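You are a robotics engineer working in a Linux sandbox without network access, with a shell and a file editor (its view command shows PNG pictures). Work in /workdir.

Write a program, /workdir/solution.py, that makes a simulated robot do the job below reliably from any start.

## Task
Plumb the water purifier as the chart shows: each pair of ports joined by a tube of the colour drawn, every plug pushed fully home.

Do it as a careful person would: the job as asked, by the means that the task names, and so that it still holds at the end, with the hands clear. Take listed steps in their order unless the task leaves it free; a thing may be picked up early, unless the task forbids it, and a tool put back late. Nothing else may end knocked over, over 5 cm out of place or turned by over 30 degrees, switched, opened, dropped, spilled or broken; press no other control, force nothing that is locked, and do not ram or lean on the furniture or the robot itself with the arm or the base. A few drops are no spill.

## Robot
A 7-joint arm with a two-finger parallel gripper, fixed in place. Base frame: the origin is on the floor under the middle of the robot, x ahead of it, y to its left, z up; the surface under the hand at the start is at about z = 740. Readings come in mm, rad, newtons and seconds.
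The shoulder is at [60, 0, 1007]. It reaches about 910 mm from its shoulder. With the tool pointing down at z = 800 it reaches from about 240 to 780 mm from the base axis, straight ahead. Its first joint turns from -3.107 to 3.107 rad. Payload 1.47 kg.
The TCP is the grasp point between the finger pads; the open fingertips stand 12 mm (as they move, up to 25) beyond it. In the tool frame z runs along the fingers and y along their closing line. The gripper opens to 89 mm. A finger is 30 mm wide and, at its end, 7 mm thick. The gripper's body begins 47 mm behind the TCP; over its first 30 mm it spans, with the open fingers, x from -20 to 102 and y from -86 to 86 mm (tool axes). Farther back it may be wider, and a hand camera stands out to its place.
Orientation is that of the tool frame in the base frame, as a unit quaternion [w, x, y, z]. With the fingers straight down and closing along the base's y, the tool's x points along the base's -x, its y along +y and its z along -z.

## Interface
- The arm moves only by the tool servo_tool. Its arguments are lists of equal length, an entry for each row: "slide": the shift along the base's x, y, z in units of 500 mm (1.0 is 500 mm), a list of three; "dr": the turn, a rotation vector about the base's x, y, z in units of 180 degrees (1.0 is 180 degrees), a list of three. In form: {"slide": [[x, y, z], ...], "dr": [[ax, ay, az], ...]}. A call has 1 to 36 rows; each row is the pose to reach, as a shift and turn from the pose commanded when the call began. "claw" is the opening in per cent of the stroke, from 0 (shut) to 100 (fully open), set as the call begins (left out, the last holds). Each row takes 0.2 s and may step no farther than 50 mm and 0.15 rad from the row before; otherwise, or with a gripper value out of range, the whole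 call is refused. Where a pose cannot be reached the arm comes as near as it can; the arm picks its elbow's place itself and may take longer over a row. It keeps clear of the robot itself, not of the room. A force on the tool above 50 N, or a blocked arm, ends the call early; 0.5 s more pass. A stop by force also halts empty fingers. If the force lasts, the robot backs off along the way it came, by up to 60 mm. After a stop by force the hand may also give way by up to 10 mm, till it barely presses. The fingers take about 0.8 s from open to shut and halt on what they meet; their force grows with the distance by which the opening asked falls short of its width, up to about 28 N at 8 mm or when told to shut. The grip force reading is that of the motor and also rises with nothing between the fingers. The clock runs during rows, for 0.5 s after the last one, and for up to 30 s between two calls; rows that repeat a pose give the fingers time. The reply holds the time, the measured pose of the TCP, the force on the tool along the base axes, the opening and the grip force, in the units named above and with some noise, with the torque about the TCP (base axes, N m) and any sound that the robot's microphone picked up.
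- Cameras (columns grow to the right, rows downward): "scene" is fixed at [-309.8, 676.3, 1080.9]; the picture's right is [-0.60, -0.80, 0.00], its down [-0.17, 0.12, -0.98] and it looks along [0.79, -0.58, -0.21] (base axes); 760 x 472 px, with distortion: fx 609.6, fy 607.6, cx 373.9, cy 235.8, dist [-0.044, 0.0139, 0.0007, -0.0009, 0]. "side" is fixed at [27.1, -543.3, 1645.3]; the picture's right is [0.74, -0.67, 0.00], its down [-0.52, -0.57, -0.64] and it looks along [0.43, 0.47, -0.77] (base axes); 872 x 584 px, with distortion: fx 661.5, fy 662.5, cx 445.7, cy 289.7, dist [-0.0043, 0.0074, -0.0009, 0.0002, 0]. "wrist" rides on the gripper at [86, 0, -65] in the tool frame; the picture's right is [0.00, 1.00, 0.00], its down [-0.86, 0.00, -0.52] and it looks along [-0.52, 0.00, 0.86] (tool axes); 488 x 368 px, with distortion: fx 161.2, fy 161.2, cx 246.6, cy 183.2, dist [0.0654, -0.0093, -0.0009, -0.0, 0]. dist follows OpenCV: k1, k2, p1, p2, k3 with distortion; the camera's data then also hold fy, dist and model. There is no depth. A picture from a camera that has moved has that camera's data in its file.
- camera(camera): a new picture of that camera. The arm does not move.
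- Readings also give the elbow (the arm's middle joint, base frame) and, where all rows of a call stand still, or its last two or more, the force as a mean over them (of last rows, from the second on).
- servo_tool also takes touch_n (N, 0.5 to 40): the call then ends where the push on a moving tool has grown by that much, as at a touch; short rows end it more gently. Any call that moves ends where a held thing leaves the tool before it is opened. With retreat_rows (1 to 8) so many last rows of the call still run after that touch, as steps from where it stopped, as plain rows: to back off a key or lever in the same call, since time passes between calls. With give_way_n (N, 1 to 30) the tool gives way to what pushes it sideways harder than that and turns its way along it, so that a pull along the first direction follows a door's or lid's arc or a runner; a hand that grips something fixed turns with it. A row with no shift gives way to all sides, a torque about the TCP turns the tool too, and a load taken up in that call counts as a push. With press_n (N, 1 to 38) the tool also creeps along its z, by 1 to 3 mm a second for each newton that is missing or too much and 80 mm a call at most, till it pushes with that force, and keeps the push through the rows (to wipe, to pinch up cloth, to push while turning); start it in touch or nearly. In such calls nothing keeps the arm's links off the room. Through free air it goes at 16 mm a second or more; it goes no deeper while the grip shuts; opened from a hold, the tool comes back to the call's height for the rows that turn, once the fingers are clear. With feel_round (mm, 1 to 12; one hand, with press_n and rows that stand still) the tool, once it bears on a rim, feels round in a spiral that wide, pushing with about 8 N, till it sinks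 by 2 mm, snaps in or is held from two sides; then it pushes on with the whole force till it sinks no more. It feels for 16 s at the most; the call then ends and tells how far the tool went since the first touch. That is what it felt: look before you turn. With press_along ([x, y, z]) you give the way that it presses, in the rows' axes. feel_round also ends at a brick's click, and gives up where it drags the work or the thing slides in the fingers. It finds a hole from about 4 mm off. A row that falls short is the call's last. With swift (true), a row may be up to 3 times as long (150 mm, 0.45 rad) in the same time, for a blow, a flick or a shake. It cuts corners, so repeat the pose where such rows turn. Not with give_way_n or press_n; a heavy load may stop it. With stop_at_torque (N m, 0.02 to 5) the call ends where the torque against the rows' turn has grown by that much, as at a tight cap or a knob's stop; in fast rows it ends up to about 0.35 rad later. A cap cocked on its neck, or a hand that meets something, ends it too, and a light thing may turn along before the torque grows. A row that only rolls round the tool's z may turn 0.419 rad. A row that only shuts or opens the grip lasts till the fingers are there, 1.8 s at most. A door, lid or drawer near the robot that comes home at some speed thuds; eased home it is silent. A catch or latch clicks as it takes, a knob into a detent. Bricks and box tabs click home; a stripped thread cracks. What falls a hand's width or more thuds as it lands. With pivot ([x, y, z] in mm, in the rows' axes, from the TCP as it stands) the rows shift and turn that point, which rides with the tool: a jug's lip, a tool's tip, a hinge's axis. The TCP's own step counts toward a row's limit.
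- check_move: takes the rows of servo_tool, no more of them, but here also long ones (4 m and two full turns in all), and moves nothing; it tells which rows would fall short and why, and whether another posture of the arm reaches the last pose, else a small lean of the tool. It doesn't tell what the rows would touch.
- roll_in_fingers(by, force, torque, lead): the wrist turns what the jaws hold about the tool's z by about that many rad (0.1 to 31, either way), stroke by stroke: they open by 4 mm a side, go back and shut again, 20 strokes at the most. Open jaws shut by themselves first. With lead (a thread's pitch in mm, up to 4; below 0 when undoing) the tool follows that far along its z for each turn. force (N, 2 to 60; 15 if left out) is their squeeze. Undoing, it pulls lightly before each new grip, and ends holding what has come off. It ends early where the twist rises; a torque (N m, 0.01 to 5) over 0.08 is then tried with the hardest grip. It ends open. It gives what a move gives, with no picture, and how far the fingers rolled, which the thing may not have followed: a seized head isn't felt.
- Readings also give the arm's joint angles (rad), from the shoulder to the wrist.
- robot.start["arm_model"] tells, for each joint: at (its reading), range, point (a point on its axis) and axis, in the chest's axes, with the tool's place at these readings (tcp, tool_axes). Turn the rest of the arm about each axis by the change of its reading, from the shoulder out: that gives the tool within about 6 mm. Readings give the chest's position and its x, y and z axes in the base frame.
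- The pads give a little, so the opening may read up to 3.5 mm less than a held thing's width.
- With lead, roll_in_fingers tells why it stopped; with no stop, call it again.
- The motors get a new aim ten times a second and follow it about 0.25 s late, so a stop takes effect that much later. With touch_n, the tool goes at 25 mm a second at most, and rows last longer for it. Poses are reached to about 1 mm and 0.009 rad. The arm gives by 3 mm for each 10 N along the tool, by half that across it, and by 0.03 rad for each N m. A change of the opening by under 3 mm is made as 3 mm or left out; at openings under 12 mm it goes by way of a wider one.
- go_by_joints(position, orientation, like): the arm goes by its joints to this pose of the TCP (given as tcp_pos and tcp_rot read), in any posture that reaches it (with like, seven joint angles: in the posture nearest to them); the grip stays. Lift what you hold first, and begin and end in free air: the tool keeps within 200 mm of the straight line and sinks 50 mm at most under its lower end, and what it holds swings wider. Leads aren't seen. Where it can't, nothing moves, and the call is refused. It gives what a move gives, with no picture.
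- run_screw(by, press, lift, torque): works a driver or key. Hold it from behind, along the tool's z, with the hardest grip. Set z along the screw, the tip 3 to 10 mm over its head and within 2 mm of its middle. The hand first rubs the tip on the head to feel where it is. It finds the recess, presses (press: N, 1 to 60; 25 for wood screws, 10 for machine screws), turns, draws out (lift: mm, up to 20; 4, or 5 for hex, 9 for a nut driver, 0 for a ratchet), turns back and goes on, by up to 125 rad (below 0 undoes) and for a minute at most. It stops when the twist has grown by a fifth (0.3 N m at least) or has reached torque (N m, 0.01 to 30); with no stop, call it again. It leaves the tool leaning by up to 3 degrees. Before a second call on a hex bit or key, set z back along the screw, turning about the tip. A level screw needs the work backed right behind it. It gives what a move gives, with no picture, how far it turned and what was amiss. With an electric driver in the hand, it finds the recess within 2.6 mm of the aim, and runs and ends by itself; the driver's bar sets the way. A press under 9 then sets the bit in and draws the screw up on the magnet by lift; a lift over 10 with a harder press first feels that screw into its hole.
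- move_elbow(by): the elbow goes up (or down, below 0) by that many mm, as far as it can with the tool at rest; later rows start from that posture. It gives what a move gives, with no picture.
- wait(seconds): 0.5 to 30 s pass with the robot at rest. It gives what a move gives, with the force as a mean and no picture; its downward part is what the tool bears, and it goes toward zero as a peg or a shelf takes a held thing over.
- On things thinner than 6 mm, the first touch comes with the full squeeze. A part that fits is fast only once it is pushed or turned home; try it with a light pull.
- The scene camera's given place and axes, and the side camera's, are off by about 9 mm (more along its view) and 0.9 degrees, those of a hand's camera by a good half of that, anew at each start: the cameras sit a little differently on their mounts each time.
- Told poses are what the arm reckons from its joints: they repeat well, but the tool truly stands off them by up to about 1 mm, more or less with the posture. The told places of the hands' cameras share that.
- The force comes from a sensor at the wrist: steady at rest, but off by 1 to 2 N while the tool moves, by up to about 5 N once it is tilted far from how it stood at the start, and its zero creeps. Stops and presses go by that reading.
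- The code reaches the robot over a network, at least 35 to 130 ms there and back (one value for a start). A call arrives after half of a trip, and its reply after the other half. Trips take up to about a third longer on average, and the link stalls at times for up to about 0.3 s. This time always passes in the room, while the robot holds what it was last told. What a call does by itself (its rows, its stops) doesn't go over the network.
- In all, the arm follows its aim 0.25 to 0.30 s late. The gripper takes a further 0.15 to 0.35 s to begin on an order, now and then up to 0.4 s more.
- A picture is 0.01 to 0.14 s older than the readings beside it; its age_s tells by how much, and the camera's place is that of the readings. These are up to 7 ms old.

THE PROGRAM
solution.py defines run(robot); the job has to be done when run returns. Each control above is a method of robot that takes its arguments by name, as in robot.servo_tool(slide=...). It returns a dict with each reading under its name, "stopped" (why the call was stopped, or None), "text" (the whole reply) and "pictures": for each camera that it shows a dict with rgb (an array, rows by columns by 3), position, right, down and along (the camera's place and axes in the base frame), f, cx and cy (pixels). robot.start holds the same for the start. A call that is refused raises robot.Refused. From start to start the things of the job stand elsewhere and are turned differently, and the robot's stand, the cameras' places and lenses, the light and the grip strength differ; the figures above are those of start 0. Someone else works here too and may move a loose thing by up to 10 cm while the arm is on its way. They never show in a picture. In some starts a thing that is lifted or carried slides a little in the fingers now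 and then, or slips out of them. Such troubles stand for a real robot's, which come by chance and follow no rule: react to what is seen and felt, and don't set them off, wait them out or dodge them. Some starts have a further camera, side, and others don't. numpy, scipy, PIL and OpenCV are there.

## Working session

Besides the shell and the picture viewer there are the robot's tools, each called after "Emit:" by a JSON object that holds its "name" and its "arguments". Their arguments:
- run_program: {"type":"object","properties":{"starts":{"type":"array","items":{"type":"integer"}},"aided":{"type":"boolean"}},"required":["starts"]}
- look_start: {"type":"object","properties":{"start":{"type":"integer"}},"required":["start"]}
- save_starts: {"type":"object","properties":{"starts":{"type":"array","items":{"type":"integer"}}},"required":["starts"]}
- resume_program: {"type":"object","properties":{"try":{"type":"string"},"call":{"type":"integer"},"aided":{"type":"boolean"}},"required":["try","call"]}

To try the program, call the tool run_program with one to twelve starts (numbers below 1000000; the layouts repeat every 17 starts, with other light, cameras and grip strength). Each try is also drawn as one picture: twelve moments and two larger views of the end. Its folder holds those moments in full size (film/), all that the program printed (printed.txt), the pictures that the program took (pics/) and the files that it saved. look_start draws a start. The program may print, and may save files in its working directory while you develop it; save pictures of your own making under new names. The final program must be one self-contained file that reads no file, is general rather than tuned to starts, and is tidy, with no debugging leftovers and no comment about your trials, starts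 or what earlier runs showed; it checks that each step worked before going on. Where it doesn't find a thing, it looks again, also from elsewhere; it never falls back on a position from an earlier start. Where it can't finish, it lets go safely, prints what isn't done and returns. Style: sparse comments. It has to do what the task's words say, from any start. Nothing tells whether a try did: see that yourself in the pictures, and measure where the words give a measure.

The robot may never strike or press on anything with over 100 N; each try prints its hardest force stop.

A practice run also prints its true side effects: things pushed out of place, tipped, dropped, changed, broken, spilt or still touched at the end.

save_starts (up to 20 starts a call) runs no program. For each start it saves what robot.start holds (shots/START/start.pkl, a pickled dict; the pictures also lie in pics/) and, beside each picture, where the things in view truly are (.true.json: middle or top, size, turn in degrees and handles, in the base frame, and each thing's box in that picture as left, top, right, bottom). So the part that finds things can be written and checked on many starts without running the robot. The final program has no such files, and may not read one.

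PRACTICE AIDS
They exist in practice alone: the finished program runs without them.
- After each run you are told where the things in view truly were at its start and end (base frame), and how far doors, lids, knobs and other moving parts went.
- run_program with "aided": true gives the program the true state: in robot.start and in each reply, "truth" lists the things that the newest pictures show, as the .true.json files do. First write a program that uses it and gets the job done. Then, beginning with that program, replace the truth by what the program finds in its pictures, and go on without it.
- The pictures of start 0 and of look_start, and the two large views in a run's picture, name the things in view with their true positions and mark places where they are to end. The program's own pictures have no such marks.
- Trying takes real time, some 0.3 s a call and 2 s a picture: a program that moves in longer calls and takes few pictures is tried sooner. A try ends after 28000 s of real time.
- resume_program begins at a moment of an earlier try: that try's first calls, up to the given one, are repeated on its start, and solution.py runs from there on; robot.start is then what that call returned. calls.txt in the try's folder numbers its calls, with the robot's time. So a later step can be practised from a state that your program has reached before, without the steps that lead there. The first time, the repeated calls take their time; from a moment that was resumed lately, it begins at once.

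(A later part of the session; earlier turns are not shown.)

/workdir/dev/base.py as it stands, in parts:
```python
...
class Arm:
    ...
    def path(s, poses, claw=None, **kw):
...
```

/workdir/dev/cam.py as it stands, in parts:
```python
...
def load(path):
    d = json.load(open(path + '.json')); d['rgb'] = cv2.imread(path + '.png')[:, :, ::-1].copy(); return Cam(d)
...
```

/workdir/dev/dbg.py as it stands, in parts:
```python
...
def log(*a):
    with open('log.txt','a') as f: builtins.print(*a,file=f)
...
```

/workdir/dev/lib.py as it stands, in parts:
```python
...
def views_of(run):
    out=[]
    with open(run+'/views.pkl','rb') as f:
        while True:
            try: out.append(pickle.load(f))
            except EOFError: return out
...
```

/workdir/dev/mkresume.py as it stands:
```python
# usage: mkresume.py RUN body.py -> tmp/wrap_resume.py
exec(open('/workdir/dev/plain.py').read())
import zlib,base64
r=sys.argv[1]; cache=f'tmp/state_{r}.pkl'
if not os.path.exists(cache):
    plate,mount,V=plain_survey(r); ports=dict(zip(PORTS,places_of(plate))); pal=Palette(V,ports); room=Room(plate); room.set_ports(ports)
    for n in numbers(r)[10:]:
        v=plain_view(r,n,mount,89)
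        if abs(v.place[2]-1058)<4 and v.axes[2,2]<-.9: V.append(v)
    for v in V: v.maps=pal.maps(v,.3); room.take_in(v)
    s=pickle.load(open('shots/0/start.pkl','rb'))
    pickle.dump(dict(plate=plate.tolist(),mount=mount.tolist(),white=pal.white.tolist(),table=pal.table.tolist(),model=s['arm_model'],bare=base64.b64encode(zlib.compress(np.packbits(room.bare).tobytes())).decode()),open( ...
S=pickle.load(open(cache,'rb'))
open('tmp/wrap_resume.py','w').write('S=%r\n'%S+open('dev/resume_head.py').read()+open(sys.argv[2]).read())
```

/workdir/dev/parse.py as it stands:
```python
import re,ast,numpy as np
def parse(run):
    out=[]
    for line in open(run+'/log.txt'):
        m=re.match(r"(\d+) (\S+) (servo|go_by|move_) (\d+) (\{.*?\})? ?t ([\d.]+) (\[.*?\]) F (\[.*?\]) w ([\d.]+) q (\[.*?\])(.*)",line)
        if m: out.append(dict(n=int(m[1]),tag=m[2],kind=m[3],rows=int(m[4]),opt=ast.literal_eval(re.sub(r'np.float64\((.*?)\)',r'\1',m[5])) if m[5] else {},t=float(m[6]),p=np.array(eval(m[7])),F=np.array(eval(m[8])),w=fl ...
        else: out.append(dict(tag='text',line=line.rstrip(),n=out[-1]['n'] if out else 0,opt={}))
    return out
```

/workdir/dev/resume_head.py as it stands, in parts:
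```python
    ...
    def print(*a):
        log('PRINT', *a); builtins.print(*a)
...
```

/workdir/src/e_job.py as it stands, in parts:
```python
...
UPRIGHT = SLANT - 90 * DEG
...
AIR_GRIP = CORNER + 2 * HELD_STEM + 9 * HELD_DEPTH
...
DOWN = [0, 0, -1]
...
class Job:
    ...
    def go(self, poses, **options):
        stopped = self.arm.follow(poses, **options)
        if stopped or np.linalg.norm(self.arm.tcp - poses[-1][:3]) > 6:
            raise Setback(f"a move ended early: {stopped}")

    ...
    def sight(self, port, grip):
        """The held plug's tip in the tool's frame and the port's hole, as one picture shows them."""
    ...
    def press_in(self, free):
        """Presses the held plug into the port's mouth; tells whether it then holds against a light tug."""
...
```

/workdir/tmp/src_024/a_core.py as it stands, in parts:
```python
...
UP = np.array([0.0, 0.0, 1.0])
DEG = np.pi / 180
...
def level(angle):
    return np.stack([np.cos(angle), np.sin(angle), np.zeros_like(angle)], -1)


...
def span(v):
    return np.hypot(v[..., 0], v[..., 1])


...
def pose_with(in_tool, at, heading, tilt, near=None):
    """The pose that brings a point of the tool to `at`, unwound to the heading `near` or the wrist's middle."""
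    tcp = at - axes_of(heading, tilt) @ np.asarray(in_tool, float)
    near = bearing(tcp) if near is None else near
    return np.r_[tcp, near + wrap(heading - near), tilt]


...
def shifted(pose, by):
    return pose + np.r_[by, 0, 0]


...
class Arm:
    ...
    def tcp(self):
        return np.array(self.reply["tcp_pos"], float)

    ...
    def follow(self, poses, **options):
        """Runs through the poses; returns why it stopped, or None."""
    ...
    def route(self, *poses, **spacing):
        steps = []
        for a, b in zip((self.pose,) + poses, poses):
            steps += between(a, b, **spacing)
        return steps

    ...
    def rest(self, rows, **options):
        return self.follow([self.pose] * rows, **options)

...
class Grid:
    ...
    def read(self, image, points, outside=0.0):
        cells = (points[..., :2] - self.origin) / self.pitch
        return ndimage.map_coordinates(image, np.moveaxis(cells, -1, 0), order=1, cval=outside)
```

```bash
cd /workdir; cat tmp/u7.py; cat tmp/u8.py; cat dev/lib.py; cat dev/plain.py; cat dev/build.sh; cat dev/ev.sh; nproc; free -g
```

```text
exec(open('dev/lib.py').read())
import re
rows=[]
for r in sorted(sum([glob.glob('runs/'+g) for g in sys.argv[1:]],[])):
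    if not os.path.exists(r+'/views.pkl'): continue
    ports,mount=pickle.load(open(r+'/ports.pkl','rb'))[:2]; L=views_of(r); lines=open(r+'/log.txt').read().split('\n')
    for i,l in enumerate(L):
        if l['tag']=='sight' and L[i-1]['tag']=='second_plug' and l['truth']:
            v=view_of(l,mount); P=[t for t in l['truth'] if 'plug' in t['name']]
            if not P: continue
            t=min(P,key=lambda t:np.linalg.norm(np.array(t['centre'])-v.tcp)); q=v.tool.T@(np.array(t['centre'])-v.tcp)-AIR_GRIP-7.5*HELD_STEM
            if np.linalg.norm(q)>20: continue
            k=[j for j,x in enumerate(lines) if x.startswith('%d second_plug pic'%L[i-1]['n'])][0]
            c,s,cl=[eval(x) for x in re.match(r'\s+hanging_plug (\[.*?\]) (\[.*?\]) (.*)',lines[k+1]).groups()]; c,s=np.array(c),np.array(s)
            t0=min([t for t in L[i-1]['truth'] if 'plug' in t['name']],key=lambda t:np.linalg.norm(np.array(t['centre'])-c))
            e=np.array(t0['centre'])-c-7.5*s; pitch=np.degrees(np.arccos(-s[2]))
            up=unit(UP-s*s[2]); h=held_plug(v,AIR_GRIP,HELD_STEM)
            rows.append((r[5:8]+r[-2:],l['n'],t['name'][:3],q@HELD_STEM,q@HELD_DEPTH,t['tilt'],t0['tilt']-pitch,e@s,e@up,cl,(h-AIR_GRIP)@HELD_STEM))
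A=np.array([x[3:] for x in rows]); print(len(A),'a d tilt | pitcherr ea eup clarity shift'); print(np.percentile(A,[2,10,50,90,98],axis=0))
print(np.corrcoef(A.T)[2])
for x in rows:
    if x[5]>=7 or abs(x[4])>3.5: print(*x[:3],np.array(x[3:]))
exec(open('dev/plain.py').read())
for r,name,ns in (('025_start115','MEMBRANE IN',(452,455,457)),('025_start105','CARBON OUT',(318,322,324))):
    plate,mount,V=plain_survey(r); ports=dict(zip(PORTS,places_of(plate))); pal=Palette(V,ports); port=ports[name]; room=Room(plate); room.set_ports(ports)
    v=plain_view(r,ns[0],mount,89); v.maps=pal.maps(v,.3); v.blank(v.maps[1],room.cartridges); c,s,x=standing_tube([v],1,port); print(r,port,c,s,x); W=[]
    for n in ns[1:]:
        v=plain_view(r,n,mount,89); v.maps=pal.maps(v,.8); W.append(v); c,s,x=hanging_plug(W,1,port,c,s); print(n,v.place,c,s,x)
import glob,pickle,os,sys
for f in sorted(glob.glob('/workdir/src/*.py')): exec(compile(open(f).read(),f,'exec'))
def views_of(run):
    out=[]
    with open(run+'/views.pkl','rb') as f:
        while True:
            try: out.append(pickle.load(f))
            except EOFError: return out
def save(path,im): cv2.imwrite(path,np.clip(im,0,255).astype(np.uint8)[:,:,::-1])
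def tile(ims,cols):
    h=max(i.shape[0] for i in ims); w=max(i.shape[1] for i in ims); o=np.zeros((-(-len(ims)//cols)*h,cols*w,3),np.float32)
    for k,i in enumerate(ims): o[k//cols*h:k//cols*h+i.shape[0],k%cols*w:k%cols*w+i.shape[1]]=i
    return o
np.set_printoptions(suppress=True,precision=2,linewidth=200)
def view_of(r,mount=np.zeros(6)): return View(r['pic'],mount,np.array(r['tcp']),Rotation.from_quat(np.roll(r['rot'],-1)).as_matrix(),r['w'])
def draw(v,tubes,k=1.6,rows=250):
    im=cv2.resize(v.rgb[:rows],None,fx=k,fy=k,interpolation=cv2.INTER_CUBIC); P=lambda p:((v.project(p)+.5)*k*8-4).astype(np.int32)
    for t in tubes:
        cv2.polylines(im,[P(t.curve)],False,(0,255,0),1,cv2.LINE_8,3)
        for c,s in zip(t.plugs,t.stems): cv2.polylines(im,[P(np.array([c-13*s,c+28*s]))],False,(255,0,255),1,cv2.LINE_8,3)
        cv2.putText(im,'%s %.1f'%(COLOURS[t.colour][:3],t.score),tuple(P(t.curve[7])//8),0,.45,(0,0,0))
    return im
# views of a run of the clean build, rebuilt from its saved pictures
exec(open('/workdir/dev/lib.py').read())
import json
_C=np.array([[0,1,0],[-.857,0,-.515],[-.515,0,.857]]).T
def plain_view(r,n,mount=np.zeros(6),w=0):
    d=json.load(open(f'/workdir/runs/{r}/pics/{n:03d}_wrist.json')); d['rgb']=cv2.imread(f'/workdir/runs/{r}/pics/{n:03d}_wrist.png')[:,:,::-1]
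    s=pickle.load(open('/workdir/shots/0/start.pkl','rb')); p=s['pictures']['wrist']; R0=Rotation.from_quat(np.roll(s['tcp_rot'],-1)).as_matrix()
    C=R0.T@np.column_stack([p['right'],p['down'],p['along']]); c=R0.T@(np.array(p['position'])-s['tcp_pos'])
    R=np.column_stack([d['right'],d['down'],d['along']])@np.linalg.inv(C)
    return View(d,mount,np.array(d['position'])-R@c,R,w)
def numbers(r): return sorted(int(os.path.basename(f).split('_')[0]) for f in glob.glob(f'/workdir/runs/{r}/pics/*_wrist.json'))
def plain_survey(r):
    V=[plain_view(r,n) for n in numbers(r)[1:10]]
    holes=find_holes(V[0],np.array([490,30,807.]),330,480); count,plate=match_plate(holes)
    plate,mount=adjust(V,plate,np.zeros(6)); return plate,mount,V
#!/bin/bash
# usage: dev/build.sh LIMIT  (dev build)   |  dev/build.sh final
cd /workdir
if [ "$1" = final ]; then cat src/*.py > solution.py; else (cat src/*.py dev/dbg.py; echo "LIMIT=${1:-8}"; cat ${2:-dev/wrap.py}) > solution.py; fi
python -m py_compile solution.py && echo built
#!/bin/bash
awk '{if ($1+0>0) n=$1+0} /^(PLUMB|SECOND|AGAIN|STEER|LAYOUT|PRINT|FAULT )/{print n, $0}' /workdir/runs/$1/log.txt | sed -e "s/'//g; s/ cpu [0-9]*//; s/PRINT retrying:/!/; s/, /,/g; s/stopped in row//" | cut -c1-${W:-100}
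2
               total        used        free      shared  buff/cache   available
Mem:               3           0           3           0           0           3
Swap:              0           0           0
```

```bash
cd /workdir; cat > tmp/body2.py <<'EOF'

def body(j):
    arm = j.arm; heading = arm.pose[3]; grip = AIR_GRIP
    def show(tag):
        r = arm.reply; log('   TQ', tag, 'F', r['force'], 'mean', r.get('mean force'), 'T', r['wrist_torque'], 'tcp', r['tcp_pos'], 'rot', r['tcp_rot'])
        return np.array(r['force'], float), np.array(r['wrist_torque'], float)
    log(arm.reply['text'])
    tip, hole = j.sight(j.ports[NAME], grip)
    log('tip', tip, 'hole', hole, 'heading', heading)
    for ahead in (-0.7, -3, -14):
        spot = hole + ahead * level(heading)
        aim = pose_with(tip, spot, heading, UPRIGHT, heading)
        j.go(arm.route(shifted(aim, 5 * UP)))
        show('free0'); arm.rest(2); F0, T0 = show('free1'); arm.rest(2); show('free2')
        arm.follow(arm.route(shifted(aim, -7 * UP), step=2), touch_n=4)
        F, T = show('touch')
        def tell(F, T):
            dF, dT = F - F0, 1000 * (T - T0); a, s = level(heading), level(heading + np.pi / 2)
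            est = arm.axes @ tip
            z = est[2]
            x = (z * (dF @ a) - dT @ s) / dF[2]
            log('     ahead', ahead, 'dF', np.round([dF @ a, dF @ s, dF[2]], 2), 'contact ahead of est tip', round(x - est @ a, 2), 'depth', round(aim[2] - arm.tcp[2], 2))
        tell(F, T)
        for dz in (1, 2, 3):
            arm.follow([shifted(arm.pose, -dz * UP)] * 2); F, T = show('push'); tell(F, T)
        arm.rest(2); F, T = show('push'); tell(F, T)
        j.go(arm.route(np.r_[arm.pose[:2], aim[2] + 8, aim[3:]]))
    log(arm.reply['text'])
NAME='PUMP OUT'
EOF
python dev/mkresume.py 025_start115 tmp/body2.py && dev/build.sh 8 tmp/wrap_resume.py
```

```text
built
```

Emit:
{"name": "resume_program", "arguments": {"try": "025_start115", "call": 414, "aided": true}}

```text
start 115: the program ran to its end; ended at 690 s after 10 calls; force stops 0; side effects: purifier plug pump out is still touched; picture: runs/028_start115/film.png
truly, at the start (base frame, mm): red tube middle [459.0, 279.0, 745.0]; red tube plug middle [334.0, 281.0, 747.0], turned -91.0 degrees; red tube plug middle [583.0, 277.0, 747.0], turned -91.0 degrees; white tube middle [437.0, -279.0, 745.0]; white tube plug middle [313.0, -287.0, 747.0], turned -87.0 degrees; white tube plug middle [561.0, -272.0, 747.0], turned -87.0 degrees; white tube middle [351.0, 301.0, 745.0]; white tube plug middle [231.0, 271.0, 747.0], turned -76.0 degrees; white tube plug middle [472.0, 332.0, 747.0], turned -76.0 degrees; white tube middle [475.0, 389.0, 745.0]; white tube plug middle [351.0, 390.0, 747.0], turned -91.0 degrees; white tube plug middle [600.0, 393.0, 747.0], turned -87.0 degrees; blue tube middle [480.0, -335.0, 745.0]; blue tube plug middle [356.0, -350.0, 747.0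], turned -81.0 degrees; blue tube plug middle [604.0, -330.0, 747.0], turned -90.0 degrees; blue tube middle [508.0, 422.0, 745.0]
truly, at the end (base frame, mm): red tube middle [252.0, 141.0, 880.0]; red tube plug middle [245.0, 175.0, 813.0], turned -175.0 degrees; red tube plug middle [261.0, 107.0, 812.0], turned -159.0 degrees; white tube middle [307.0, -144.0, 877.0]; white tube plug middle [343.0, -133.0, 812.0], turned -168.0 degrees; white tube plug middle [273.0, -137.0, 812.0], turned -27.0 degrees; white tube middle [320.0, 145.0, 879.0]; white tube plug middle [311.0, 178.0, 812.0], turned -176.0 degrees; white tube plug middle [331.0, 110.0, 812.0], turned -173.0 degrees; white tube middle [402.0, 138.0, 887.0]; white tube plug middle [415.0, 184.0, 830.0], turned 137.0 degrees; white tube plug middle [401.0, 113.0, 812.0], turned -151.0 degrees; blue tube middle [447.0, -137.0, 878.0]; blue tube plug middle [483.0, -127.0, 812.0], turned 178.0 degrees; blue tube plug middle [412.0, -130.0, 812.0], turned 4.0 degrees; blue tube middle [508.0, 422.0, 745.0]
Traceback (most recent call last):
  File "solution.py", line 1586, in run
    try: body(resumed(robot))
         ~~~~^^^^^^^^^^^^^^^^
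  File "solution.py", line 1615, in body
    j.go(arm.route(np.r_[arm.pose[:2], aim[2] + 8, aim[3:]]))
    ~~~~^^^^^^^^^^^^^^^^^^^^^^^^^^^^^^^^^^^^^^^^^^^^^^^^^^^^^
  File "solution.py", line 951, in go
    raise Setback(f"a move ended early: {stopped}")
<run_path>.Setback: a move ended early: None
```

```bash
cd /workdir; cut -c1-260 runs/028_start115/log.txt
```

```text
t: 679.1
tcp_pos: [421.7, 197.5, 860.1]
tcp_rot: [0.192, 0.777, 0.529, -0.282]
force: [-1.2, 0.7, -0.2]
wrist_torque: [-0.05, -0.14, 0.12]
gripper_width: 13.5
finger_force: 27.8
joint angles: [0.658, 0.426, 0.03, 1.834, -0.328, 1.518, -0.379]
elbow: [191.9, 104.0, 1252.0]
joints allow a turn about the tool's z of: [4.538, -2.793]
chest position: [-0.1, 0.0, 1007.2]
chest axes: [[1.0, 0.0, 0.0], [0.0, 1.0, 0.0], [0.0, 0.0, 1.0]]
stops so far: 1, the hardest at 50 N
1 sight pic
    hole_beside [415.8, 180.53, 806.64] 0.5600000023841858
    held_plug [-6.5, 1.4, 21.13]
tip [11.49942208  1.4        42.57926703] hole [415.80221889 180.5260499  806.64093288] heading 1.1954837183888354
2 go servo 1  t 680.5 [421.4, 197.9, 852.2] F [-1.2, 0.8, -0.2] w 13.5 q [0.66, 0.44, 0.03, 1.84, -0.33, 1.5, -0.37]
   TQ free0 F [-1.2, 0.8, -0.2] mean None T [-0.08, -0.14, 0.12] tcp [421.4, 197.9, 852.2] rot [0.192, 0.777, 0.529, -0.282]
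3 body servo 2  t 681.6 [421.2, 198.0, 852.1] F [-1.2, 1.0, -0.4] w 13.5 q [0.66, 0.44, 0.03, 1.84, -0.33, 1.5, -0.37]
   TQ free1 F [-1.2, 1.0, -0.4] mean [-1.17, 0.89, -0.38] T [-0.12, -0.13, 0.12] tcp [421.2, 198.0, 852.1] rot [0.192, 0.777, 0.529, -0.282]
4 body servo 2  t 682.6 [421.1, 198.0, 852.1] F [-1.2, 0.9, -0.4] w 13.5 q [0.66, 0.44, 0.03, 1.84, -0.33, 1.5, -0.37]
   TQ free2 F [-1.2, 0.9, -0.4] mean [-1.18, 0.89, -0.4] T [-0.11, -0.13, 0.12] tcp [421.1, 198.0, 852.1] rot [0.192, 0.777, 0.529, -0.282]
5 body servo 6 {'touch_n': 4} t 684.5 [421.2, 198.4, 844.4] F [-1.1, 1.0, 0.0] w 13.5 q [0.66, 0.45, 0.03, 1.84, -0.33, 1.48, -0.37] stopped in row 6: the force on the tool changed by as much as was asked; the commanded pose now lies on the ro
   TQ touch F [-1.1, 1.0, 0.0] mean None T [-0.11, -0.1, 0.1] tcp [421.2, 198.4, 844.4] rot [0.192, 0.777, 0.529, -0.282]
     ahead -0.7 dF [ 0.04 -0.09  0.4 ] contact ahead of est tip 10.59 depth 2.25
6 body servo 2  t 685.6 [421.6, 198.2, 844.4] F [-2.0, 1.7, 2.3] w 13.5 q [0.66, 0.45, 0.03, 1.84, -0.33, 1.48, -0.37]
   TQ push F [-2.0, 1.7, 2.3] mean None T [-0.12, -0.04, 0.09] tcp [421.6, 198.2, 844.4] rot [0.191, 0.777, 0.529, -0.282]
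     ahead -0.7 dF [0.36 1.   2.7 ] contact ahead of est tip 0.91 depth 2.25
7 body servo 2  t 686.7 [421.5, 198.3, 844.4] F [-1.5, 0.8, 6.5] w 13.5 q [0.66, 0.45, 0.03, 1.84, -0.33, 1.48, -0.36]
   TQ push F [-1.5, 0.8, 6.5] mean None T [-0.19, -0.05, 0.1] tcp [421.5, 198.3, 844.4] rot [0.192, 0.777, 0.529, -0.282]
     ahead -0.7 dF [-0.3   0.21  6.9 ] contact ahead of est tip 6.52 depth 2.25
8 body servo 2  t 687.8 [421.6, 198.4, 844.4] F [-3.3, -0.3, 14.0] w 13.5 q [0.66, 0.45, 0.03, 1.84, -0.33, 1.49, -0.36]
   TQ push F [-3.3, -0.3, 14.0] mean None T [-0.29, 0.04, 0.09] tcp [421.6, 198.4, 844.4] rot [0.193, 0.777, 0.528, -0.283]
     ahead -0.7 dF [-1.98  1.48 14.4 ] contact ahead of est tip 8.79 depth 2.25
9 body servo 2  t 688.9 [421.6, 198.4, 844.4] F [-3.4, -0.4, 13.9] w 13.5 q [0.66, 0.45, 0.03, 1.84, -0.33, 1.49, -0.36]
   TQ push F [-3.4, -0.4, 13.9] mean None T [-0.29, 0.03, 0.09] tcp [421.6, 198.4, 844.4] rot [0.193, 0.777, 0.528, -0.283]
     ahead -0.7 dF [-2.11  1.53 14.3 ] contact ahead of est tip 9.34 depth 2.25
10 go servo 1  t 689.7 [420.8, 197.9, 848.5] F [-1.1, 0.4, -0.4] w 13.5 q [0.66, 0.44, 0.03, 1.85, -0.33, 1.49, -0.37]
PRINT Traceback (most recent call last):
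  File "solution.py", line 1586, in run
    try: body(resumed(robot))
         ~~~~^^^^^^^^^^^^^^^^
  File "solution.py", line 1615, in body
    j.go(arm.route(np.r_[arm.pose[:2], aim[2] + 8, aim[3:]]))
    ~~~~^^^^^^^^^^^^^^^^^^^^^^^^^^^^^^^^^^^^^^^^^^^^^^^^^^^^^
  File "solution.py", line 951, in go
    raise Setback(f"a move ended early: {stopped}")
<run_path>.Setback: a move ended early: None
```

```bash
cd /workdir; cat > tmp/u9.py <<'EOF'
exec(open('dev/lib.py').read())
import re
rows=[]
for r in sorted(sum([glob.glob('runs/'+g) for g in sys.argv[1:]],[])):
    if not os.path.exists(r+'/views.pkl'): continue
    ports,mount=pickle.load(open(r+'/ports.pkl','rb'))[:2]; L={l['n']:l for l in views_of(r)}; lines=open(r+'/log.txt').read().split('\n')
    link=None; st=None; k2=0
    for k,x in enumerate(lines):
        if x.startswith('SECOND'): link=eval(x[7:x.index(')')+1]); k2=0
        m=re.match(r'\s+standing_tube (\[.*?\]) (\[.*?\]) (.*)',x)
        if m: st=[np.array(eval(y)) for y in m.groups()]
        m=re.match(r'\s+hanging_plug (\[.*?\]) (\[.*?\]) (.*)',x)
        if m:
            k2+=1
            if k2<2: continue
            c,s,cl=[np.array(eval(y)) for y in m.groups()]; l=L[int(lines[k-1].split()[0])]
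            if not l['truth']: continue
            P=[t for t in l['truth'] if 'plug' in t['name']]
            t=min(P,key=lambda t:np.linalg.norm(np.array(t['centre'])-c)); q=np.array(t['centre'])
            if np.linalg.norm(q-c)>25: continue
            p=ports[link[1]]
            rows.append((r[5:8]+r[-2:],l['n'],link[0][:3],span(q-p),q[2]-p[2],90-t['tilt'],np.degrees(np.arcsin(-st[1][2])),np.degrees(np.arcsin(-s[2])),span(c+7.5*s-p),(c+7.5*s-p)[2],st[2],cl))
print('r z truepitch | standing hanging | r z est | values')
for x in rows: print(*x[:3],np.round(np.array(x[3:],float),1))
pickle.dump(rows,open('tmp/u9.pkl','wb'))
EOF
python tmp/u9.py '019*' '020*' '021*' '022*' '024*' | cut -c1-110
```

```text
Traceback (most recent call last):
  File "/workdir/tmp/u9.py", line 6, in <module>
    ports,mount=pickle.load(open(r+'/ports.pkl','rb'))[:2]; L={l['n']:l for l in views_of(r)}; lines=open(r+'/log.txt').read().split('\n')
                            ~~~~^^^^^^^^^^^^^^^^^^^^^
FileNotFoundError: [Errno 2] No such file or directory: 'runs/020_start38/ports.pkl'
```

```bash
cd /workdir; sed -i "s#if not os.path.exists(r+'/views.pkl'): continue#if not os.path.exists(r+'/ports.pkl'): continue#" tmp/u9.py; python tmp/u9.py '019*' '021*' '022*' '024*' > tmp/u9.txt; python - <<'EOF'
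import pickle,numpy as np
np.set_printoptions(suppress=True,precision=1,linewidth=200)
R=pickle.load(open('/workdir/tmp/u9.pkl','rb'))
A=np.array([x[3:] for x in R],float); print(len(A))
fresh=A[:,0]>160
print('fresh',fresh.sum()); print(np.percentile(A[fresh],[0,5,25,50,75,95,100],axis=0))
B=A[fresh]; print('err standing',np.percentile(B[:,3]-B[:,2],[0,5,25,50,75,95,100])); print('err hanging',np.percentile(B[:,4]-B[:,2],[0,5,25,50,75,95,100]))
for name in sorted(set(x[0] for x in R)):
    print(name,' '.join('%s:%d/%d/%d'%(x[2][:2],x[3],x[4],x[5]) for x in R if x[0]==name))
print('curled'); 
for x in R:
    if x[3]<=160: print(*x[:3],np.array(x[3:],float))
EOF
```

```text
Traceback (most recent call last):
  File "/workdir/tmp/u9.py", line 6, in <module>
    ports,mount=pickle.load(open(r+'/ports.pkl','rb'))[:2]; L={l['n']:l for l in views_of(r)}; lines=open(r+'/log.txt').read().split('\n')
                                                                                 ~~~~~~~~^^^
  File "<string>", line 5, in views_of
FileNotFoundError: [Errno 2] No such file or directory: 'runs/019_start35/views.pkl'
Traceback (most recent call last):
  File "<stdin>", line 3, in <module>
FileNotFoundError: [Errno 2] No such file or directory: '/workdir/tmp/u9.pkl'
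```

```bash
cd /workdir; ls runs/*/views.pkl | wc -l; df -h . | tail -1; python tmp/u9.py '021*' '022*' '024*' > tmp/u9.txt; cat > tmp/u9b.py <<'EOF'
import pickle,numpy as np
np.set_printoptions(suppress=True,precision=1,linewidth=200)
R=pickle.load(open('/workdir/tmp/u9.pkl','rb'))
A=np.array([x[3:] for x in R],float); print(len(A))
fresh=A[:,0]>160
print('fresh',fresh.sum()); print(np.percentile(A[fresh],[0,5,25,50,75,95,100],axis=0))
B=A[fresh]; print('err standing',np.percentile(B[:,3]-B[:,2],[0,5,25,50,75,95,100])); print('err hanging',np.percentile(B[:,4]-B[:,2],[0,5,25,50,75,95,100]))
for name in sorted(set(x[0] for x in R)):
    print(name,' '.join('%s:%d/%d/%d'%(x[2][:2],x[3],x[4],x[5]) for x in R if x[0]==name))
print('curled'); 
for x in R:
    if x[3]<=160: print(*x[:3],np.array(x[3:],float))
EOF
python tmp/u9b.py
```

```text
50
/dev/vda        252G  3.4G   78G   5% /
95
fresh 90
[[172.4  46.8  12.   17.5  11.5 174.4  48.5   2.3   1.2]
 [180.8  65.1  18.   18.7  15.9 182.2  64.8   2.5   1.6]
 [186.9  69.2  19.   20.5  19.9 188.   68.5   2.7   1.7]
 [188.3  70.4  19.   21.1  21.7 188.6  70.1   2.8   1.7]
 [189.1  72.3  20.   21.7  22.3 189.   72.2   3.3   1.8]
 [190.1  75.   24.2  26.1  27.8 189.8  74.6   3.4   1.8]
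 [191.3  83.7  41.   35.5  42.8 192.5  82.5   3.5   1.8]]
err standing [-7.  -0.9  0.9  1.7  2.4  3.7  9.7]
err hanging [-5.7 -3.2  0.7  2.1  3.2  5.3  6.7]
02155 bl:188/69/20 wh:186/74/18 wh:187/73/18 re:187/69/20 wh:188/68/20
02156 wh:188/68/20 bl:186/83/15 re:189/69/19 wh:189/72/19 wh:189/67/20
02160 bl:188/70/19 wh:188/69/20 wh:189/61/22 wh:186/70/19 re:185/71/19
02163 wh:188/69/20 wh:188/72/19 re:189/68/20 wh:180/76/16 bl:186/72/19
02253 wh:188/73/18 bl:190/69/19 wh:187/71/19 wh:186/69/20 re:186/69/20
02257 wh:188/73/18 bl:189/70/19 wh:187/70/19 wh:187/71/19 re:186/74/18
02261 wh:188/66/21 bl:186/72/19 wh:188/72/19 wh:188/71/19 re:189/70/19
02262 wh:185/72/18 bl:185/75/18 re:189/72/19 wh:189/73/18 wh:189/71/19
02264 bl:185/75/18 wh:186/67/20 wh:189/68/20 wh:190/68/20 re:190/68/20
02265 bl:189/70/19 wh:189/71/19 wh:187/70/19 re:187/67/20 wh:187/73/18
02266 bl:188/69/19 wh:188/70/19 re:188/70/19 wh:188/69/20 wh:188/73/18
02267 bl:188/71/19 wh:189/71/19 wh:188/69/19 wh:188/71/19 re:188/67/20
02468 wh:184/64/21 bl:187/70/19 re:188/68/20 re:147/30/67 wh:189/71/20 wh:188/70/19 wh:184/59/32
02469 bl:185/73/18 bl:176/69/28 wh:187/74/18
02471 bl:189/71/19 wh:187/70/19 wh:186/66/20 wh:178/82/12 wh:149/50/56
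02475 wh:187/69/20 wh:172/74/39 bl:184/67/20 wh:189/69/20 wh:189/71/19 re:188/69/20
02476 bl:190/72/19 wh:191/71/19 wh:177/66/41 wh:186/70/19 wh:190/46/26 re:181/74/18 re:127/22/76 re:115/29/87 re:89/48/55
02481 bl:189/66/21 wh:188/73/18 wh:188/68/20 wh:187/69/22 re:189/62/22
curled
02468 343 red [147.3  30.1  67.   66.9  65.5 146.1  28.2   2.7   1.6]
02471 553 whi [149.8  50.5  56.   39.1  57.1 149.5  47.2   1.6   1.4]
02476 800 red [127.   22.8  76.   78.5  65.5 126.6  20.2   2.4   1.6]
02476 968 red [115.1  29.8  87.   46.1  58.2 116.9  27.7   1.8   1.5]
02476 1307 red [89.4 48.8 55.  90.  78.5 84.1 43.8  1.4  1.4]
```

```bash
cd /workdir; python tmp/u8.py; python - <<'EOF'
exec(open('dev/lib.py').read())
L=views_of('runs/028_start115'); print([t for t in L[0]['truth'] if 'pump out' in t['name'] or 'white' in t['name']][-3:]); print([t['name'] for t in L[0]['truth']])
EOF
cat tmp/u4.py; cat tmp/pv.py
```

```text
025_start115 [402.13 111.77 806.78] [385.49 291.52 880.55] [-0.07  0.93 -0.35] 2.7798638192508784
455 [ 382.39  322.14 1030.89] [385.82 291.79 871.98] [-0.08  0.95 -0.32] 1.878707212103614
457 [394.26 390.16 967.91] [385.42 292.52 879.54] [-0.07  0.97 -0.23] 1.6891080021444007
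025_start105 [490.02  76.17 806.71] [470.86 257.51 877.31] [-0.09  0.92 -0.39] 2.6700396783460736
322 [ 477.83  183.38 1071.24] [470.84 255.16 885.92] [-0.1   0.96 -0.28] 1.6448845193117232
324 [ 471.86  263.45 1053.85] [470.82 256.94 880.48] [-0.1   0.98 -0.17] 1.7434436092392915
[{'name': 'white tube', 'centre': [402.0, 136.0, 892.0], 'corners': [[414.0, 178.0, 859.0], [396.0, 108.0, 903.0], [397.0, 108.0, 888.0], [414.0, 178.0, 859.0]], 'top_z': 934.0}, {'name': 'white tube plug', 'centre': [416.0, 183.0, 841.0], 'size': [14.0, 14.0, 41.0], 'yaw': 137.0, 'tilt': 18, 'foot_top_z': [819.0, 864.0]}, {'name': 'white tube plug', 'centre': [401.0, 114.0, 812.0], 'size': [14.0, 14.0, 41.0], 'yaw': -151.0, 'tilt': 0, 'foot_top_z': [791.0, 832.0]}]
['red tube', 'red tube plug', 'red tube plug', 'white tube', 'white tube plug', 'white tube plug', 'white tube', 'white tube plug', 'white tube plug', 'white tube', 'white tube plug', 'white tube plug', 'blue tube', 'blue tube plug', 'blue tube plug', 'blue tube']
import sys,glob; exec(open('dev/parse.py').read())
import collections
rows=[]
for r in sorted(sum([glob.glob('runs/'+g) for g in ('019_*','021_*','022_*','023_*','024_*')],[])):
    L=parse(r); cur=None
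    for i,l in enumerate(L):
        if l['tag']=='text':
            x=l['line']
            if x.startswith(('PLUMB','SECOND')):
                a=eval(x[x.index('('):x.index(')')+1]); cur=dict(r=r[5:8]+r[-2:],n=l['n'],k=x[0],name=a[1 if x[0]=='P' else 2],probes=0,presses=0,ok=False,cl=[],hole=[]); rows.append(cur)
            if cur and 'hole_beside' in x: cur['cl'].append(float(x.split()[-1])); cur['hole'].append(eval(x[x.index('['):x.index(']')+1]))
        elif cur and l['tag']=='seat' and 'touch_n' in l['opt']:
            cur['probes']+=1; cur.setdefault('j4',l['q'][3]); cur.setdefault('w',l['w'])
        elif cur and l['tag']=='press_in' and l['opt'].get('press_n')==20: cur['presses']+=1
        elif cur and l['tag'] in('push_home','finish_plug'): cur['ok']=True
rows=[x for x in rows if x['probes']]
import pickle
for k in 'PS':
    R=[x for x in rows if x['k']==k]; print(k,len(R),'probes',sorted(collections.Counter(x['probes'] for x in R if x['ok']).items()),'presses',sorted(collections.Counter(x['presses'] for x in R if x['ok']).items()),'fail',sum(not x['ok'] for x in R))
for x in rows:
    ports=pickle.load(open(glob.glob('runs/%s_start%s'%(x['r'][:3],x['r'][3:]))[0]+'/ports.pkl','rb'))[0]
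    x['d']=np.array(x['hole'][0])-ports[x['name']]
    if x['probes']>4 or x['j4']>2.8 or not x['ok'] or x['cl'][0]<0.3 or np.abs(x['d']).max()>2.2: print(x['r'],x['n'],x['k'],x['name'],x['probes'],x['presses'],x['ok'],'j4',x['j4'],'w',x['w'],'cl',round(x['cl'][0],2),np.round(x['d'],1))
print(np.percentile([np.hypot(*x['d'][:2]) for x in rows],[50,90,99]),np.percentile([x['d'][2] for x in rows],[1,10,50,90,99]))
exec(open('dev/lib.py').read())
# pv.py cols crop RUN:n,n   (crop: s = sight zoom, f = full)
ims=[]
for spec in sys.argv[3:]:
    r,ns=spec.split(':')
    for n in ns.split(','):
        im=cv2.imread(f'runs/{r}/pics/{int(n):03d}_wrist.png')[:,:,::-1]
        im=cv2.resize(im[110:300,177:317],None,fx=2,fy=2,interpolation=cv2.INTER_CUBIC) if sys.argv[2]=='s' else im[:300].copy()
        cv2.putText(im,'%s %s'%(r[-3:],n),(3,14),0,.5,(255,0,255)); ims.append(im)
save('tmp/a.png',tile(ims,int(sys.argv[1])))
```

```bash
cd /workdir; cat > tmp/body2.py <<'EOF'

def body(j):
    arm = j.arm; heading = arm.pose[3]; grip = AIR_GRIP; a, s = level(heading), level(heading + np.pi / 2)
    tq = lambda: np.array(arm.reply['wrist_torque'], float)
    tip, hole = j.sight(j.ports[NAME], grip)
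    def truth():
        o = j.robot.camera(camera='wrist'); P = [t for t in o['truth'] if 'plug' in t['name']]
        t = min(P, key=lambda t: np.linalg.norm(np.array(t['centre']) - arm.tcp)); q = np.array(t['centre']) - hole
        return 'true centre', np.round([q @ a, q @ s, q[2]], 1), 'tilt', t['tilt']
    def probe(ahead, aside, tilt=0, tip=tip):
        aim = pose_with(tip, hole + ahead * a + aside * s, heading, UPRIGHT + tilt * DEG, heading)
        j.go(arm.route(shifted(aim, 6 * UP)))
        arm.follow(arm.route(shifted(aim, -7 * UP), step=2), touch_n=4)
        d0 = aim[2] - arm.tcp[2]
        arm.rest(6, press_n=16, press_along=DOWN, give_way_n=2)
        F, T, at, d1 = arm.force, tq(), arm.tcp, aim[2] - arm.tcp[2]; est = at + arm.axes @ tip - hole
        arm.rest(4, press_n=1.5, press_along=DOWN, give_way_n=2)
        F, T = F - arm.force, 1000 * (T - tq())
        lever = np.cross(F, T) / (F @ F); c = at + lever + F * (hole[2] - at[2] - lever[2]) / F[2] - hole
        log('   PROBE', ahead, aside, tilt, 'depth %.1f %.1f' % (d0, d1), 'F', np.round([F @ a, F @ s, F[2]], 1), 'est tip', np.round([est @ a, est @ s], 1), 'contact', np.round([c @ a, c @ s], 1), *truth())
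        j.go(arm.route(np.r_[arm.pose[:2], aim[2] + 7, aim[3:]]))
        return d1
    for ahead, aside in ((-0.7, 0), (-2.5, 0), (-4.5, 0), (-16, 0), (-14, 0), (-9, 6), (-9, -6), (-9, 4), (-12, 0), (-6.5, 0), (-9, 0)):
        probe(ahead, aside)
NAME='PUMP OUT'
EOF
python dev/mkresume.py 025_start115 tmp/body2.py && dev/build.sh 8 tmp/wrap_resume.py
```

```text
built
```

Emit:
{"name": "resume_program", "arguments": {"try": "025_start115", "call": 414, "aided": true}}

```text
start 115: the program ran to its end; ended at 763 s after 67 calls; force stops 0; side effects: purifier plug pump out is still touched; picture: runs/029_start115/film.png
truly, at the start (base frame, mm): red tube middle [459.0, 279.0, 745.0]; red tube plug middle [334.0, 281.0, 747.0], turned -91.0 degrees; red tube plug middle [583.0, 277.0, 747.0], turned -91.0 degrees; white tube middle [437.0, -279.0, 745.0]; white tube plug middle [313.0, -287.0, 747.0], turned -87.0 degrees; white tube plug middle [561.0, -272.0, 747.0], turned -87.0 degrees; white tube middle [351.0, 301.0, 745.0]; white tube plug middle [231.0, 271.0, 747.0], turned -76.0 degrees; white tube plug middle [472.0, 332.0, 747.0], turned -76.0 degrees; white tube middle [475.0, 389.0, 745.0]; white tube plug middle [351.0, 390.0, 747.0], turned -91.0 degrees; white tube plug middle [600.0, 393.0, 747.0], turned -87.0 degrees; blue tube middle [480.0, -335.0, 745.0]; blue tube plug middle [356.0, -350.0, 747.0], turned -81.0 degrees; blue tube plug middle [604.0, -330.0, 747.0], turned -90.0 degrees; blue tube middle [508.0, 422.0, 745.0]
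truly, at the end (base frame, mm): red tube middle [252.0, 141.0, 880.0]; red tube plug middle [245.0, 175.0, 813.0], turned -175.0 degrees; red tube plug middle [261.0, 107.0, 812.0], turned -159.0 degrees; white tube middle [307.0, -144.0, 877.0]; white tube plug middle [343.0, -133.0, 812.0], turned -168.0 degrees; white tube plug middle [273.0, -137.0, 812.0], turned -27.0 degrees; white tube middle [320.0, 145.0, 879.0]; white tube plug middle [311.0, 178.0, 812.0], turned -175.0 degrees; white tube plug middle [331.0, 110.0, 812.0], turned -173.0 degrees; white tube middle [401.0, 132.0, 889.0]; white tube plug middle [412.0, 176.0, 834.0], turned 137.0 degrees; white tube plug middle [401.0, 113.0, 812.0], turned -151.0 degrees; blue tube middle [447.0, -137.0, 878.0]; blue tube plug middle [483.0, -127.0, 812.0], turned 178.0 degrees; blue tube plug middle [412.0, -130.0, 812.0], turned 3.0 degrees; blue tube middle [508.0, 422.0, 745.0]
```

```bash
cd /workdir; grep -E 'PROBE|PRINT|snap' runs/029_start115/log.txt | cut -c1-220
```

```text
   PROBE -0.7 0 0 depth 2.4 2.5 F [-1.3  1.  12.7] est tip [0.2 0.1] contact [5.9 2.8] true centre [ 2.6  3.  19.4] tilt 17
   PROBE -2.5 0 0 depth 2.2 2.3 F [-0.2  0.3 14.9] est tip [-3.1 -0.2] contact [11.   1.9] true centre [-1.9  3.3 18.4] tilt 17
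   PROBE -4.5 0 0 depth 2.5 2.7 F [-0.4  1.7 15. ] est tip [-4.4  0.2] contact [ 3.1 -0.4] true centre [-2.8  3.  18.4] tilt 17
   PROBE -16 0 0 depth 2.2 2.4 F [-1.4  1.3 16.5] est tip [-16.5  -0.7] contact [-4.5  0.3] true centre [-15.4   2.3  18.4] tilt 18
   PROBE -14 0 0 depth 2.2 2.3 F [-2.3  1.6 13.5] est tip [-13.5  -0.1] contact [-6.2  3.8] true centre [-11.    1.9  19.4] tilt 18
   PROBE -9 6 0 depth 2.3 2.4 F [-1.5  1.7 13.6] est tip [-7.9  5.3] contact [3.  5.6] true centre [-5.9  8.2 19.4] tilt 17
   PROBE -9 -6 0 depth 2.3 2.2 F [-2.1  1.  13. ] est tip [-9.4 -4.9] contact [ 4.6 -3.5] true centre [-7.3 -2.  19.4] tilt 18
   PROBE -9 4 0 depth 2.3 2.5 F [-1.   0.3 15.6] est tip [-8.4  3.2] contact [-2.  9.] true centre [-6.5  6.9 19.4] tilt 17
   PROBE -12 0 0 depth 2.4 2.5 F [-0.5  0.5 16.4] est tip [-12.1  -0.6] contact [-6.6  0.2] true centre [-10.1   2.3  19.4] tilt 18
   PROBE -6.5 0 0 depth 4.0 6.2 F [-2.4  1.8 12.6] est tip [-7.2 -0.3] contact [2.3 3.7] true centre [-4.3  1.3 16.4] tilt 17
   PROBE -9 0 0 depth 4.9 5.6 F [-1.3  1.7  9.9] est tip [-7.5 -0.2] contact [4.6 0.4] true centre [-4.3  1.3 16.4] tilt 18
```

```bash
cd /workdir; cat > tmp/body2.py <<'EOF'

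def body(j):
    arm = j.arm; heading = arm.pose[3]; grip = AIR_GRIP; a, s = level(heading), level(heading + np.pi / 2)
    tq = lambda: np.array(arm.reply['wrist_torque'], float)
    tip, hole = j.sight(j.ports[NAME], grip)
    def truth():
        o = j.robot.camera(camera='wrist'); P = [t for t in o['truth'] if 'plug' in t['name']]
        t = min(P, key=lambda t: np.linalg.norm(np.array(t['centre']) - arm.tcp)); q = np.array(t['centre']) - hole
        return 'true centre', np.round([q @ a, q @ s, q[2]], 1), 'tilt', t['tilt']
    def reads(n):
        out = []
        for _ in range(n):
            arm.reply = j.robot.wait(seconds=0.5); out.append(np.r_[arm.force, 1000 * tq()])
        out = np.array(out); log('   READ', np.round(out[:, 2], 1), out[:, 3], out[:, 4]); return out
    def probe(ahead, aside, tilt=0, tip=tip):
        aim = pose_with(tip, hole + ahead * a + aside * s, heading, UPRIGHT + tilt * DEG, heading)
        j.go(arm.route(shifted(aim, 6 * UP)))
        free = arm.force
        arm.follow(arm.route(shifted(aim, -7 * UP), step=2), touch_n=4)
        return aim, free
    for ahead, aside in ((-0.7, 0), (-3, 0), (-13, 0), (-8, 6)):
        aim, free = probe(ahead, aside)
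        arm.rest(6, press_n=16, press_along=DOWN, give_way_n=2)
        A = reads(4); at = arm.tcp; est = at + arm.axes @ tip - hole
        arm.rest(4, press_n=1.5, press_along=DOWN, give_way_n=2)
        B = reads(4)
        for D in list(A - B) + [(A - B).mean(0)]:
            F, T = D[:3], D[3:]
            lever = np.cross(F, T) / (F @ F); c = at + lever + F * (hole[2] - at[2] - lever[2]) / F[2] - hole
            log('   PROBE', ahead, aside, 'F', np.round([F @ a, F @ s, F[2]], 1), 'contact - est', np.round([(c - est) @ a, (c - est) @ s], 1))
        j.go(arm.route(np.r_[arm.pose[:2], aim[2] + 7, aim[3:]]))
    aim, free = probe(-7.5, 0)
    log('   PROBE depth', aim[2] - arm.tcp[2])
    log('   PROBE in', j.press_in(free), aim[2] - arm.tcp[2], *truth())
NAME='PUMP OUT'
EOF
python dev/mkresume.py 025_start115 tmp/body2.py && dev/build.sh 8 tmp/wrap_resume.py
```

```text
built
```

Emit:
{"name": "resume_program", "arguments": {"try": "025_start115", "call": 414, "aided": true}}

```text
start 115: the program ran to its end; ended at 756 s after 61 calls; force stops 0; side effects: purifier plug pump out is still touched; picture: runs/030_start115/film.png
truly, at the start (base frame, mm): red tube middle [459.0, 279.0, 745.0]; red tube plug middle [334.0, 281.0, 747.0], turned -91.0 degrees; red tube plug middle [583.0, 277.0, 747.0], turned -91.0 degrees; white tube middle [437.0, -279.0, 745.0]; white tube plug middle [313.0, -287.0, 747.0], turned -87.0 degrees; white tube plug middle [561.0, -272.0, 747.0], turned -87.0 degrees; white tube middle [351.0, 301.0, 745.0]; white tube plug middle [231.0, 271.0, 747.0], turned -76.0 degrees; white tube plug middle [472.0, 332.0, 747.0], turned -76.0 degrees; white tube middle [475.0, 389.0, 745.0]; white tube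 plug middle [351.0, 390.0, 747.0], turned -91.0 degrees; white tube plug middle [600.0, 393.0, 747.0], turned -87.0 degrees; blue tube middle [480.0, -335.0, 745.0]; blue tube plug middle [356.0, -350.0, 747.0], turned -81.0 degrees; blue tube plug middle [604.0, -330.0, 747.0], turned -90.0 degrees; blue tube middle [508.0, 422.0, 745.0]
truly, at the end (base frame, mm): red tube middle [252.0, 141.0, 880.0]; red tube plug middle [245.0, 175.0, 813.0], turned -175.0 degrees; red tube plug middle [261.0, 107.0, 812.0], turned -159.0 degrees; white tube middle [307.0, -144.0, 877.0]; white tube plug middle [343.0, -133.0, 812.0], turned -168.0 degrees; white tube plug middle [273.0, -137.0, 812.0], turned -27.0 degrees; white tube middle [320.0, 145.0, 879.0]; white tube plug middle [311.0, 178.0, 812.0], turned -175.0 degrees; white tube plug middle [331.0, 110.0, 812.0], turned -173.0 degrees; white tube middle [400.0, 135.0, 887.0]; white tube plug middle [412.0, 176.0, 827.0], turned 137.0 degrees; white tube plug middle [401.0, 113.0, 812.0], turned -151.0 degrees; blue tube middle [447.0, -137.0, 878.0]; blue tube plug middle [483.0, -127.0, 812.0], turned 178.0 degrees; blue tube plug middle [412.0, -130.0, 812.0], turned 3.0 degrees; blue tube middle [508.0, 422.0, 745.0]
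```

```bash
cd /workdir; grep -E 'PROBE|PRINT|snap|READ' runs/030_start115/log.txt | cut -c1-220; tail -8 runs/030_start115/log.txt | cut -c1-200
```

```text
   READ [15.4 15.5 15.4 15.4] [-230. -200. -210. -210.] [-110. -110. -110. -110.]
   READ [2.2 2.3 2.1 2.4] [-70. -50. -50. -40.] [-140. -150. -140. -150.]
   PROBE -0.7 0 F [-1.7  1.3 13.2] contact - est [12.2 -4. ]
   PROBE -0.7 0 F [-1.7  1.1 13.2] contact - est [12.7 -2.7]
   PROBE -0.7 0 F [-1.7  1.3 13.3] contact - est [12.3 -3.9]
   PROBE -0.7 0 F [-1.7  1.3 13. ] contact - est [11.1 -3.7]
   PROBE -0.7 0 F [-1.7  1.2 13.2] contact - est [12.1 -3.6]
   READ [15.6 15.6 15.6 15.7] [-240. -230. -230. -210.] [-50. -50. -40. -50.]
   READ [2.2 2.2 2.1 2.2] [-130. -130. -110. -120.] [-130. -130. -140. -130.]
   PROBE -3 0 F [-1.4  0.9 13.4] contact - est [13.5  1.5]
   PROBE -3 0 F [-1.5  0.9 13.4] contact - est [14.4  1.8]
   PROBE -3 0 F [-1.4  0.7 13.5] contact - est [12.   2.9]
   PROBE -3 0 F [-1.5  0.8 13.5] contact - est [15.   2.3]
   PROBE -3 0 F [-1.5  0.8 13.4] contact - est [13.7  2.1]
   READ [16.  16.  15.9 16. ] [-200. -200. -200. -200.] [-90. -80. -80. -80.]
   READ [2.4 2.3 2.4 2.5] [-40. -70. -50. -30.] [-180. -170. -180. -170.]
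   PROBE -13 0 F [-1.6  1.3 13.6] contact - est [10.4 -0.5]
   PROBE -13 0 F [-1.6  1.2 13.7] contact - est [12.3  0.5]
   PROBE -13 0 F [-1.6  1.1 13.5] contact - est [10.7  1. ]
   PROBE -13 0 F [-1.4  1.3 13.5] contact - est [ 9.  -0.7]
   PROBE -13 0 F [-1.5  1.2 13.6] contact - est [10.6  0.1]
   READ [16.2 16.3 16.2 16.2] [-270. -260. -260. -260.] [10. 20. 10. 20.]
   READ [-0.4 -0.4 -0.4 -0.4] [-110. -110. -120. -120.] [-110. -110. -110. -110.]
   PROBE -8 6 F [-1.2  0.6 16.6] contact - est [10.5  3.2]
   PROBE -8 6 F [-1.   0.6 16.7] contact - est [10.3  4. ]
   PROBE -8 6 F [-1.2  0.6 16.6] contact - est [11.6  3.5]
   PROBE -8 6 F [-1.   0.5 16.6] contact - est [11.   4.4]
   PROBE -8 6 F [-1.1  0.6 16.6] contact - est [10.8  3.8]
   PROBE depth 4.75022981362406
   PROBE in False 1.150229813624037 true centre [-5.6  1.9 20.4] tilt 17
   PROBE depth 4.75022981362406
56 press_in servo 8 {'press_n': 20, 'give_way_n': 2} t 750.3 [419.0, 192.4, 840.6] F [-2.0, -0.2, 19.8] w 13.5 q [0.65, 0.46, 0.04, 1.85, -0.35, 1.5, -0.36]
57 press_in servo 4 {'press_n': 1.5, 'give_way_n': 2} t 751.7 [418.6, 191.2, 841.6] F [0.5, 0.7, 2.4] w 13.5 q [0.64, 0.45, 0.04, 1.86, -0.34, 1.49, -0.36]
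58 press_in servo 3  t 753.0 [417.9, 191.5, 842.5] F [-0.2, 1.1, 1.0] w 13.5 q [0.64, 0.45, 0.04, 1.86, -0.34, 1.49, -0.37]
59 press_in servo 3  t 754.3 [416.9, 191.1, 843.5] F [-1.5, 0.8, -0.5] w 13.5 q [0.64, 0.45, 0.04, 1.86, -0.34, 1.5, -0.37]
60 press_in servo 3  t 755.5 [417.2, 191.1, 845.5] F [-1.2, 1.0, -0.9] w 13.5 q [0.65, 0.44, 0.04, 1.86, -0.35, 1.5, -0.35]
61 truth pic
   PROBE in False 1.150229813624037 true centre [-5.6  1.9 20.4] tilt 17
```

```bash
cd /workdir; cat tmp/t5.py; cat dev/parse.py; python tmp/u7.py '021*' '022*' '024*'
```

```text
import sys,glob; exec(open('dev/parse.py').read())
# per seating: probes (depth), presses (sink, tug), snap stage
for r in sorted(glob.glob(sys.argv[1])):
    L=parse(r); print(r); s=''
    for i,l in enumerate(L):
        if l['tag']=='text':
            x=l['line']
            if x.startswith(('PLUMB','SECOND','AGAIN')):
                if s.count(' ')>3: print(s)
                a=eval(x[x.index('('):x.index(')')+1]) if '(' in x else (0,x[6:16],x[6:16]); s='  %d %s %s:'%(l['n'],x[0],a[1 if x[0]=='P' else 2][:12].replace(' ','_'))
            if 'held_plug' in x: s+=' [%.1f]'%((np.array(eval(x.split(None,1)[1]))-([-8.5,0,23.4] if ' P ' in s else [-6.8,0,20.7]))@[.643,0,.766])
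            if 'hole_beside' in x and float(x.split()[-1])<.15: s+=' nohole'
            if x.startswith('PRINT'): s+=' !'+x[16:45]
        elif l['tag']=='seat' and 'touch_n' in l['opt']: s+=' d%.1f'%(L[i-1]['p'][2]-5-l['p'][2])+('' if l['rest'] else '~'); free=L[i-1]['F'][2]
        elif l['tag']=='press_in' and l['opt'].get('press_n')==20: s+=' s%.1f'%(L[i-1]['p'][2]-l['p'][2])
        elif l['tag']=='press_in' and not l['opt']: s+=' t%.1f'%(l['F'][2]-free)
        if l['tag'] in('push_home','press_in') and 'snap' in l['rest']: s+=' SNAP%s'%l['opt'].get('press_n','step')+'!'*('limit' in l['rest'])
        if l['tag']=='push_home' and l['opt'].get('claw')==0 and not 4<l['w']<6: s+=' w%.1f'%l['w']
    print(s)
import re,ast,numpy as np
def parse(run):
    out=[]
    for line in open(run+'/log.txt'):
        m=re.match(r"(\d+) (\S+) (servo|go_by|move_) (\d+) (\{.*?\})? ?t ([\d.]+) (\[.*?\]) F (\[.*?\]) w ([\d.]+) q (\[.*?\])(.*)",line)
        if m: out.append(dict(n=int(m[1]),tag=m[2],kind=m[3],rows=int(m[4]),opt=ast.literal_eval(re.sub(r'np.float64\((.*?)\)',r'\1',m[5])) if m[5] else {},t=float(m[6]),p=np.array(eval(m[7])),F=np.array(eval(m[8])),w=float(m[9]),q=np.array(eval(m[10])),rest=m[11].strip()))
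        else: out.append(dict(tag='text',line=line.rstrip(),n=out[-1]['n'] if out else 0,opt={}))
    return out
89 a d tilt | pitcherr ea eup clarity shift
[[-3.65 -2.3   0.   -6.88 -3.23 -1.9   1.36 -4.  ]
 [-2.21 -1.52  1.   -1.94 -2.4  -1.24  1.62 -2.5 ]
 [-0.48  0.01  3.    1.88 -0.56  0.15  1.73 -0.5 ]
 [ 1.57  1.7   5.2   4.23  0.78  1.58  1.8   1.6 ]
 [ 2.44  2.74 14.56  6.26  1.48  2.3   1.81  2.62]]
[-0.26  0.34  1.    0.08 -0.3   0.33 -0.4  -0.03]
02163 89 whi [ 0.59 -1.22  8.    6.74 -0.27 -1.09  1.69 -0.5 ]
02476 805 red [ -2.02   1.72  10.   -10.49  -2.21   1.49   1.62  -1.5 ]
02476 973 red [ -2.4    0.63  29.   -28.79  -2.79  -0.41   1.49  -1.5 ]
02476 1312 red [-3.88  5.39 44.   23.52 -4.04  6.21  1.35 -1.5 ]
```

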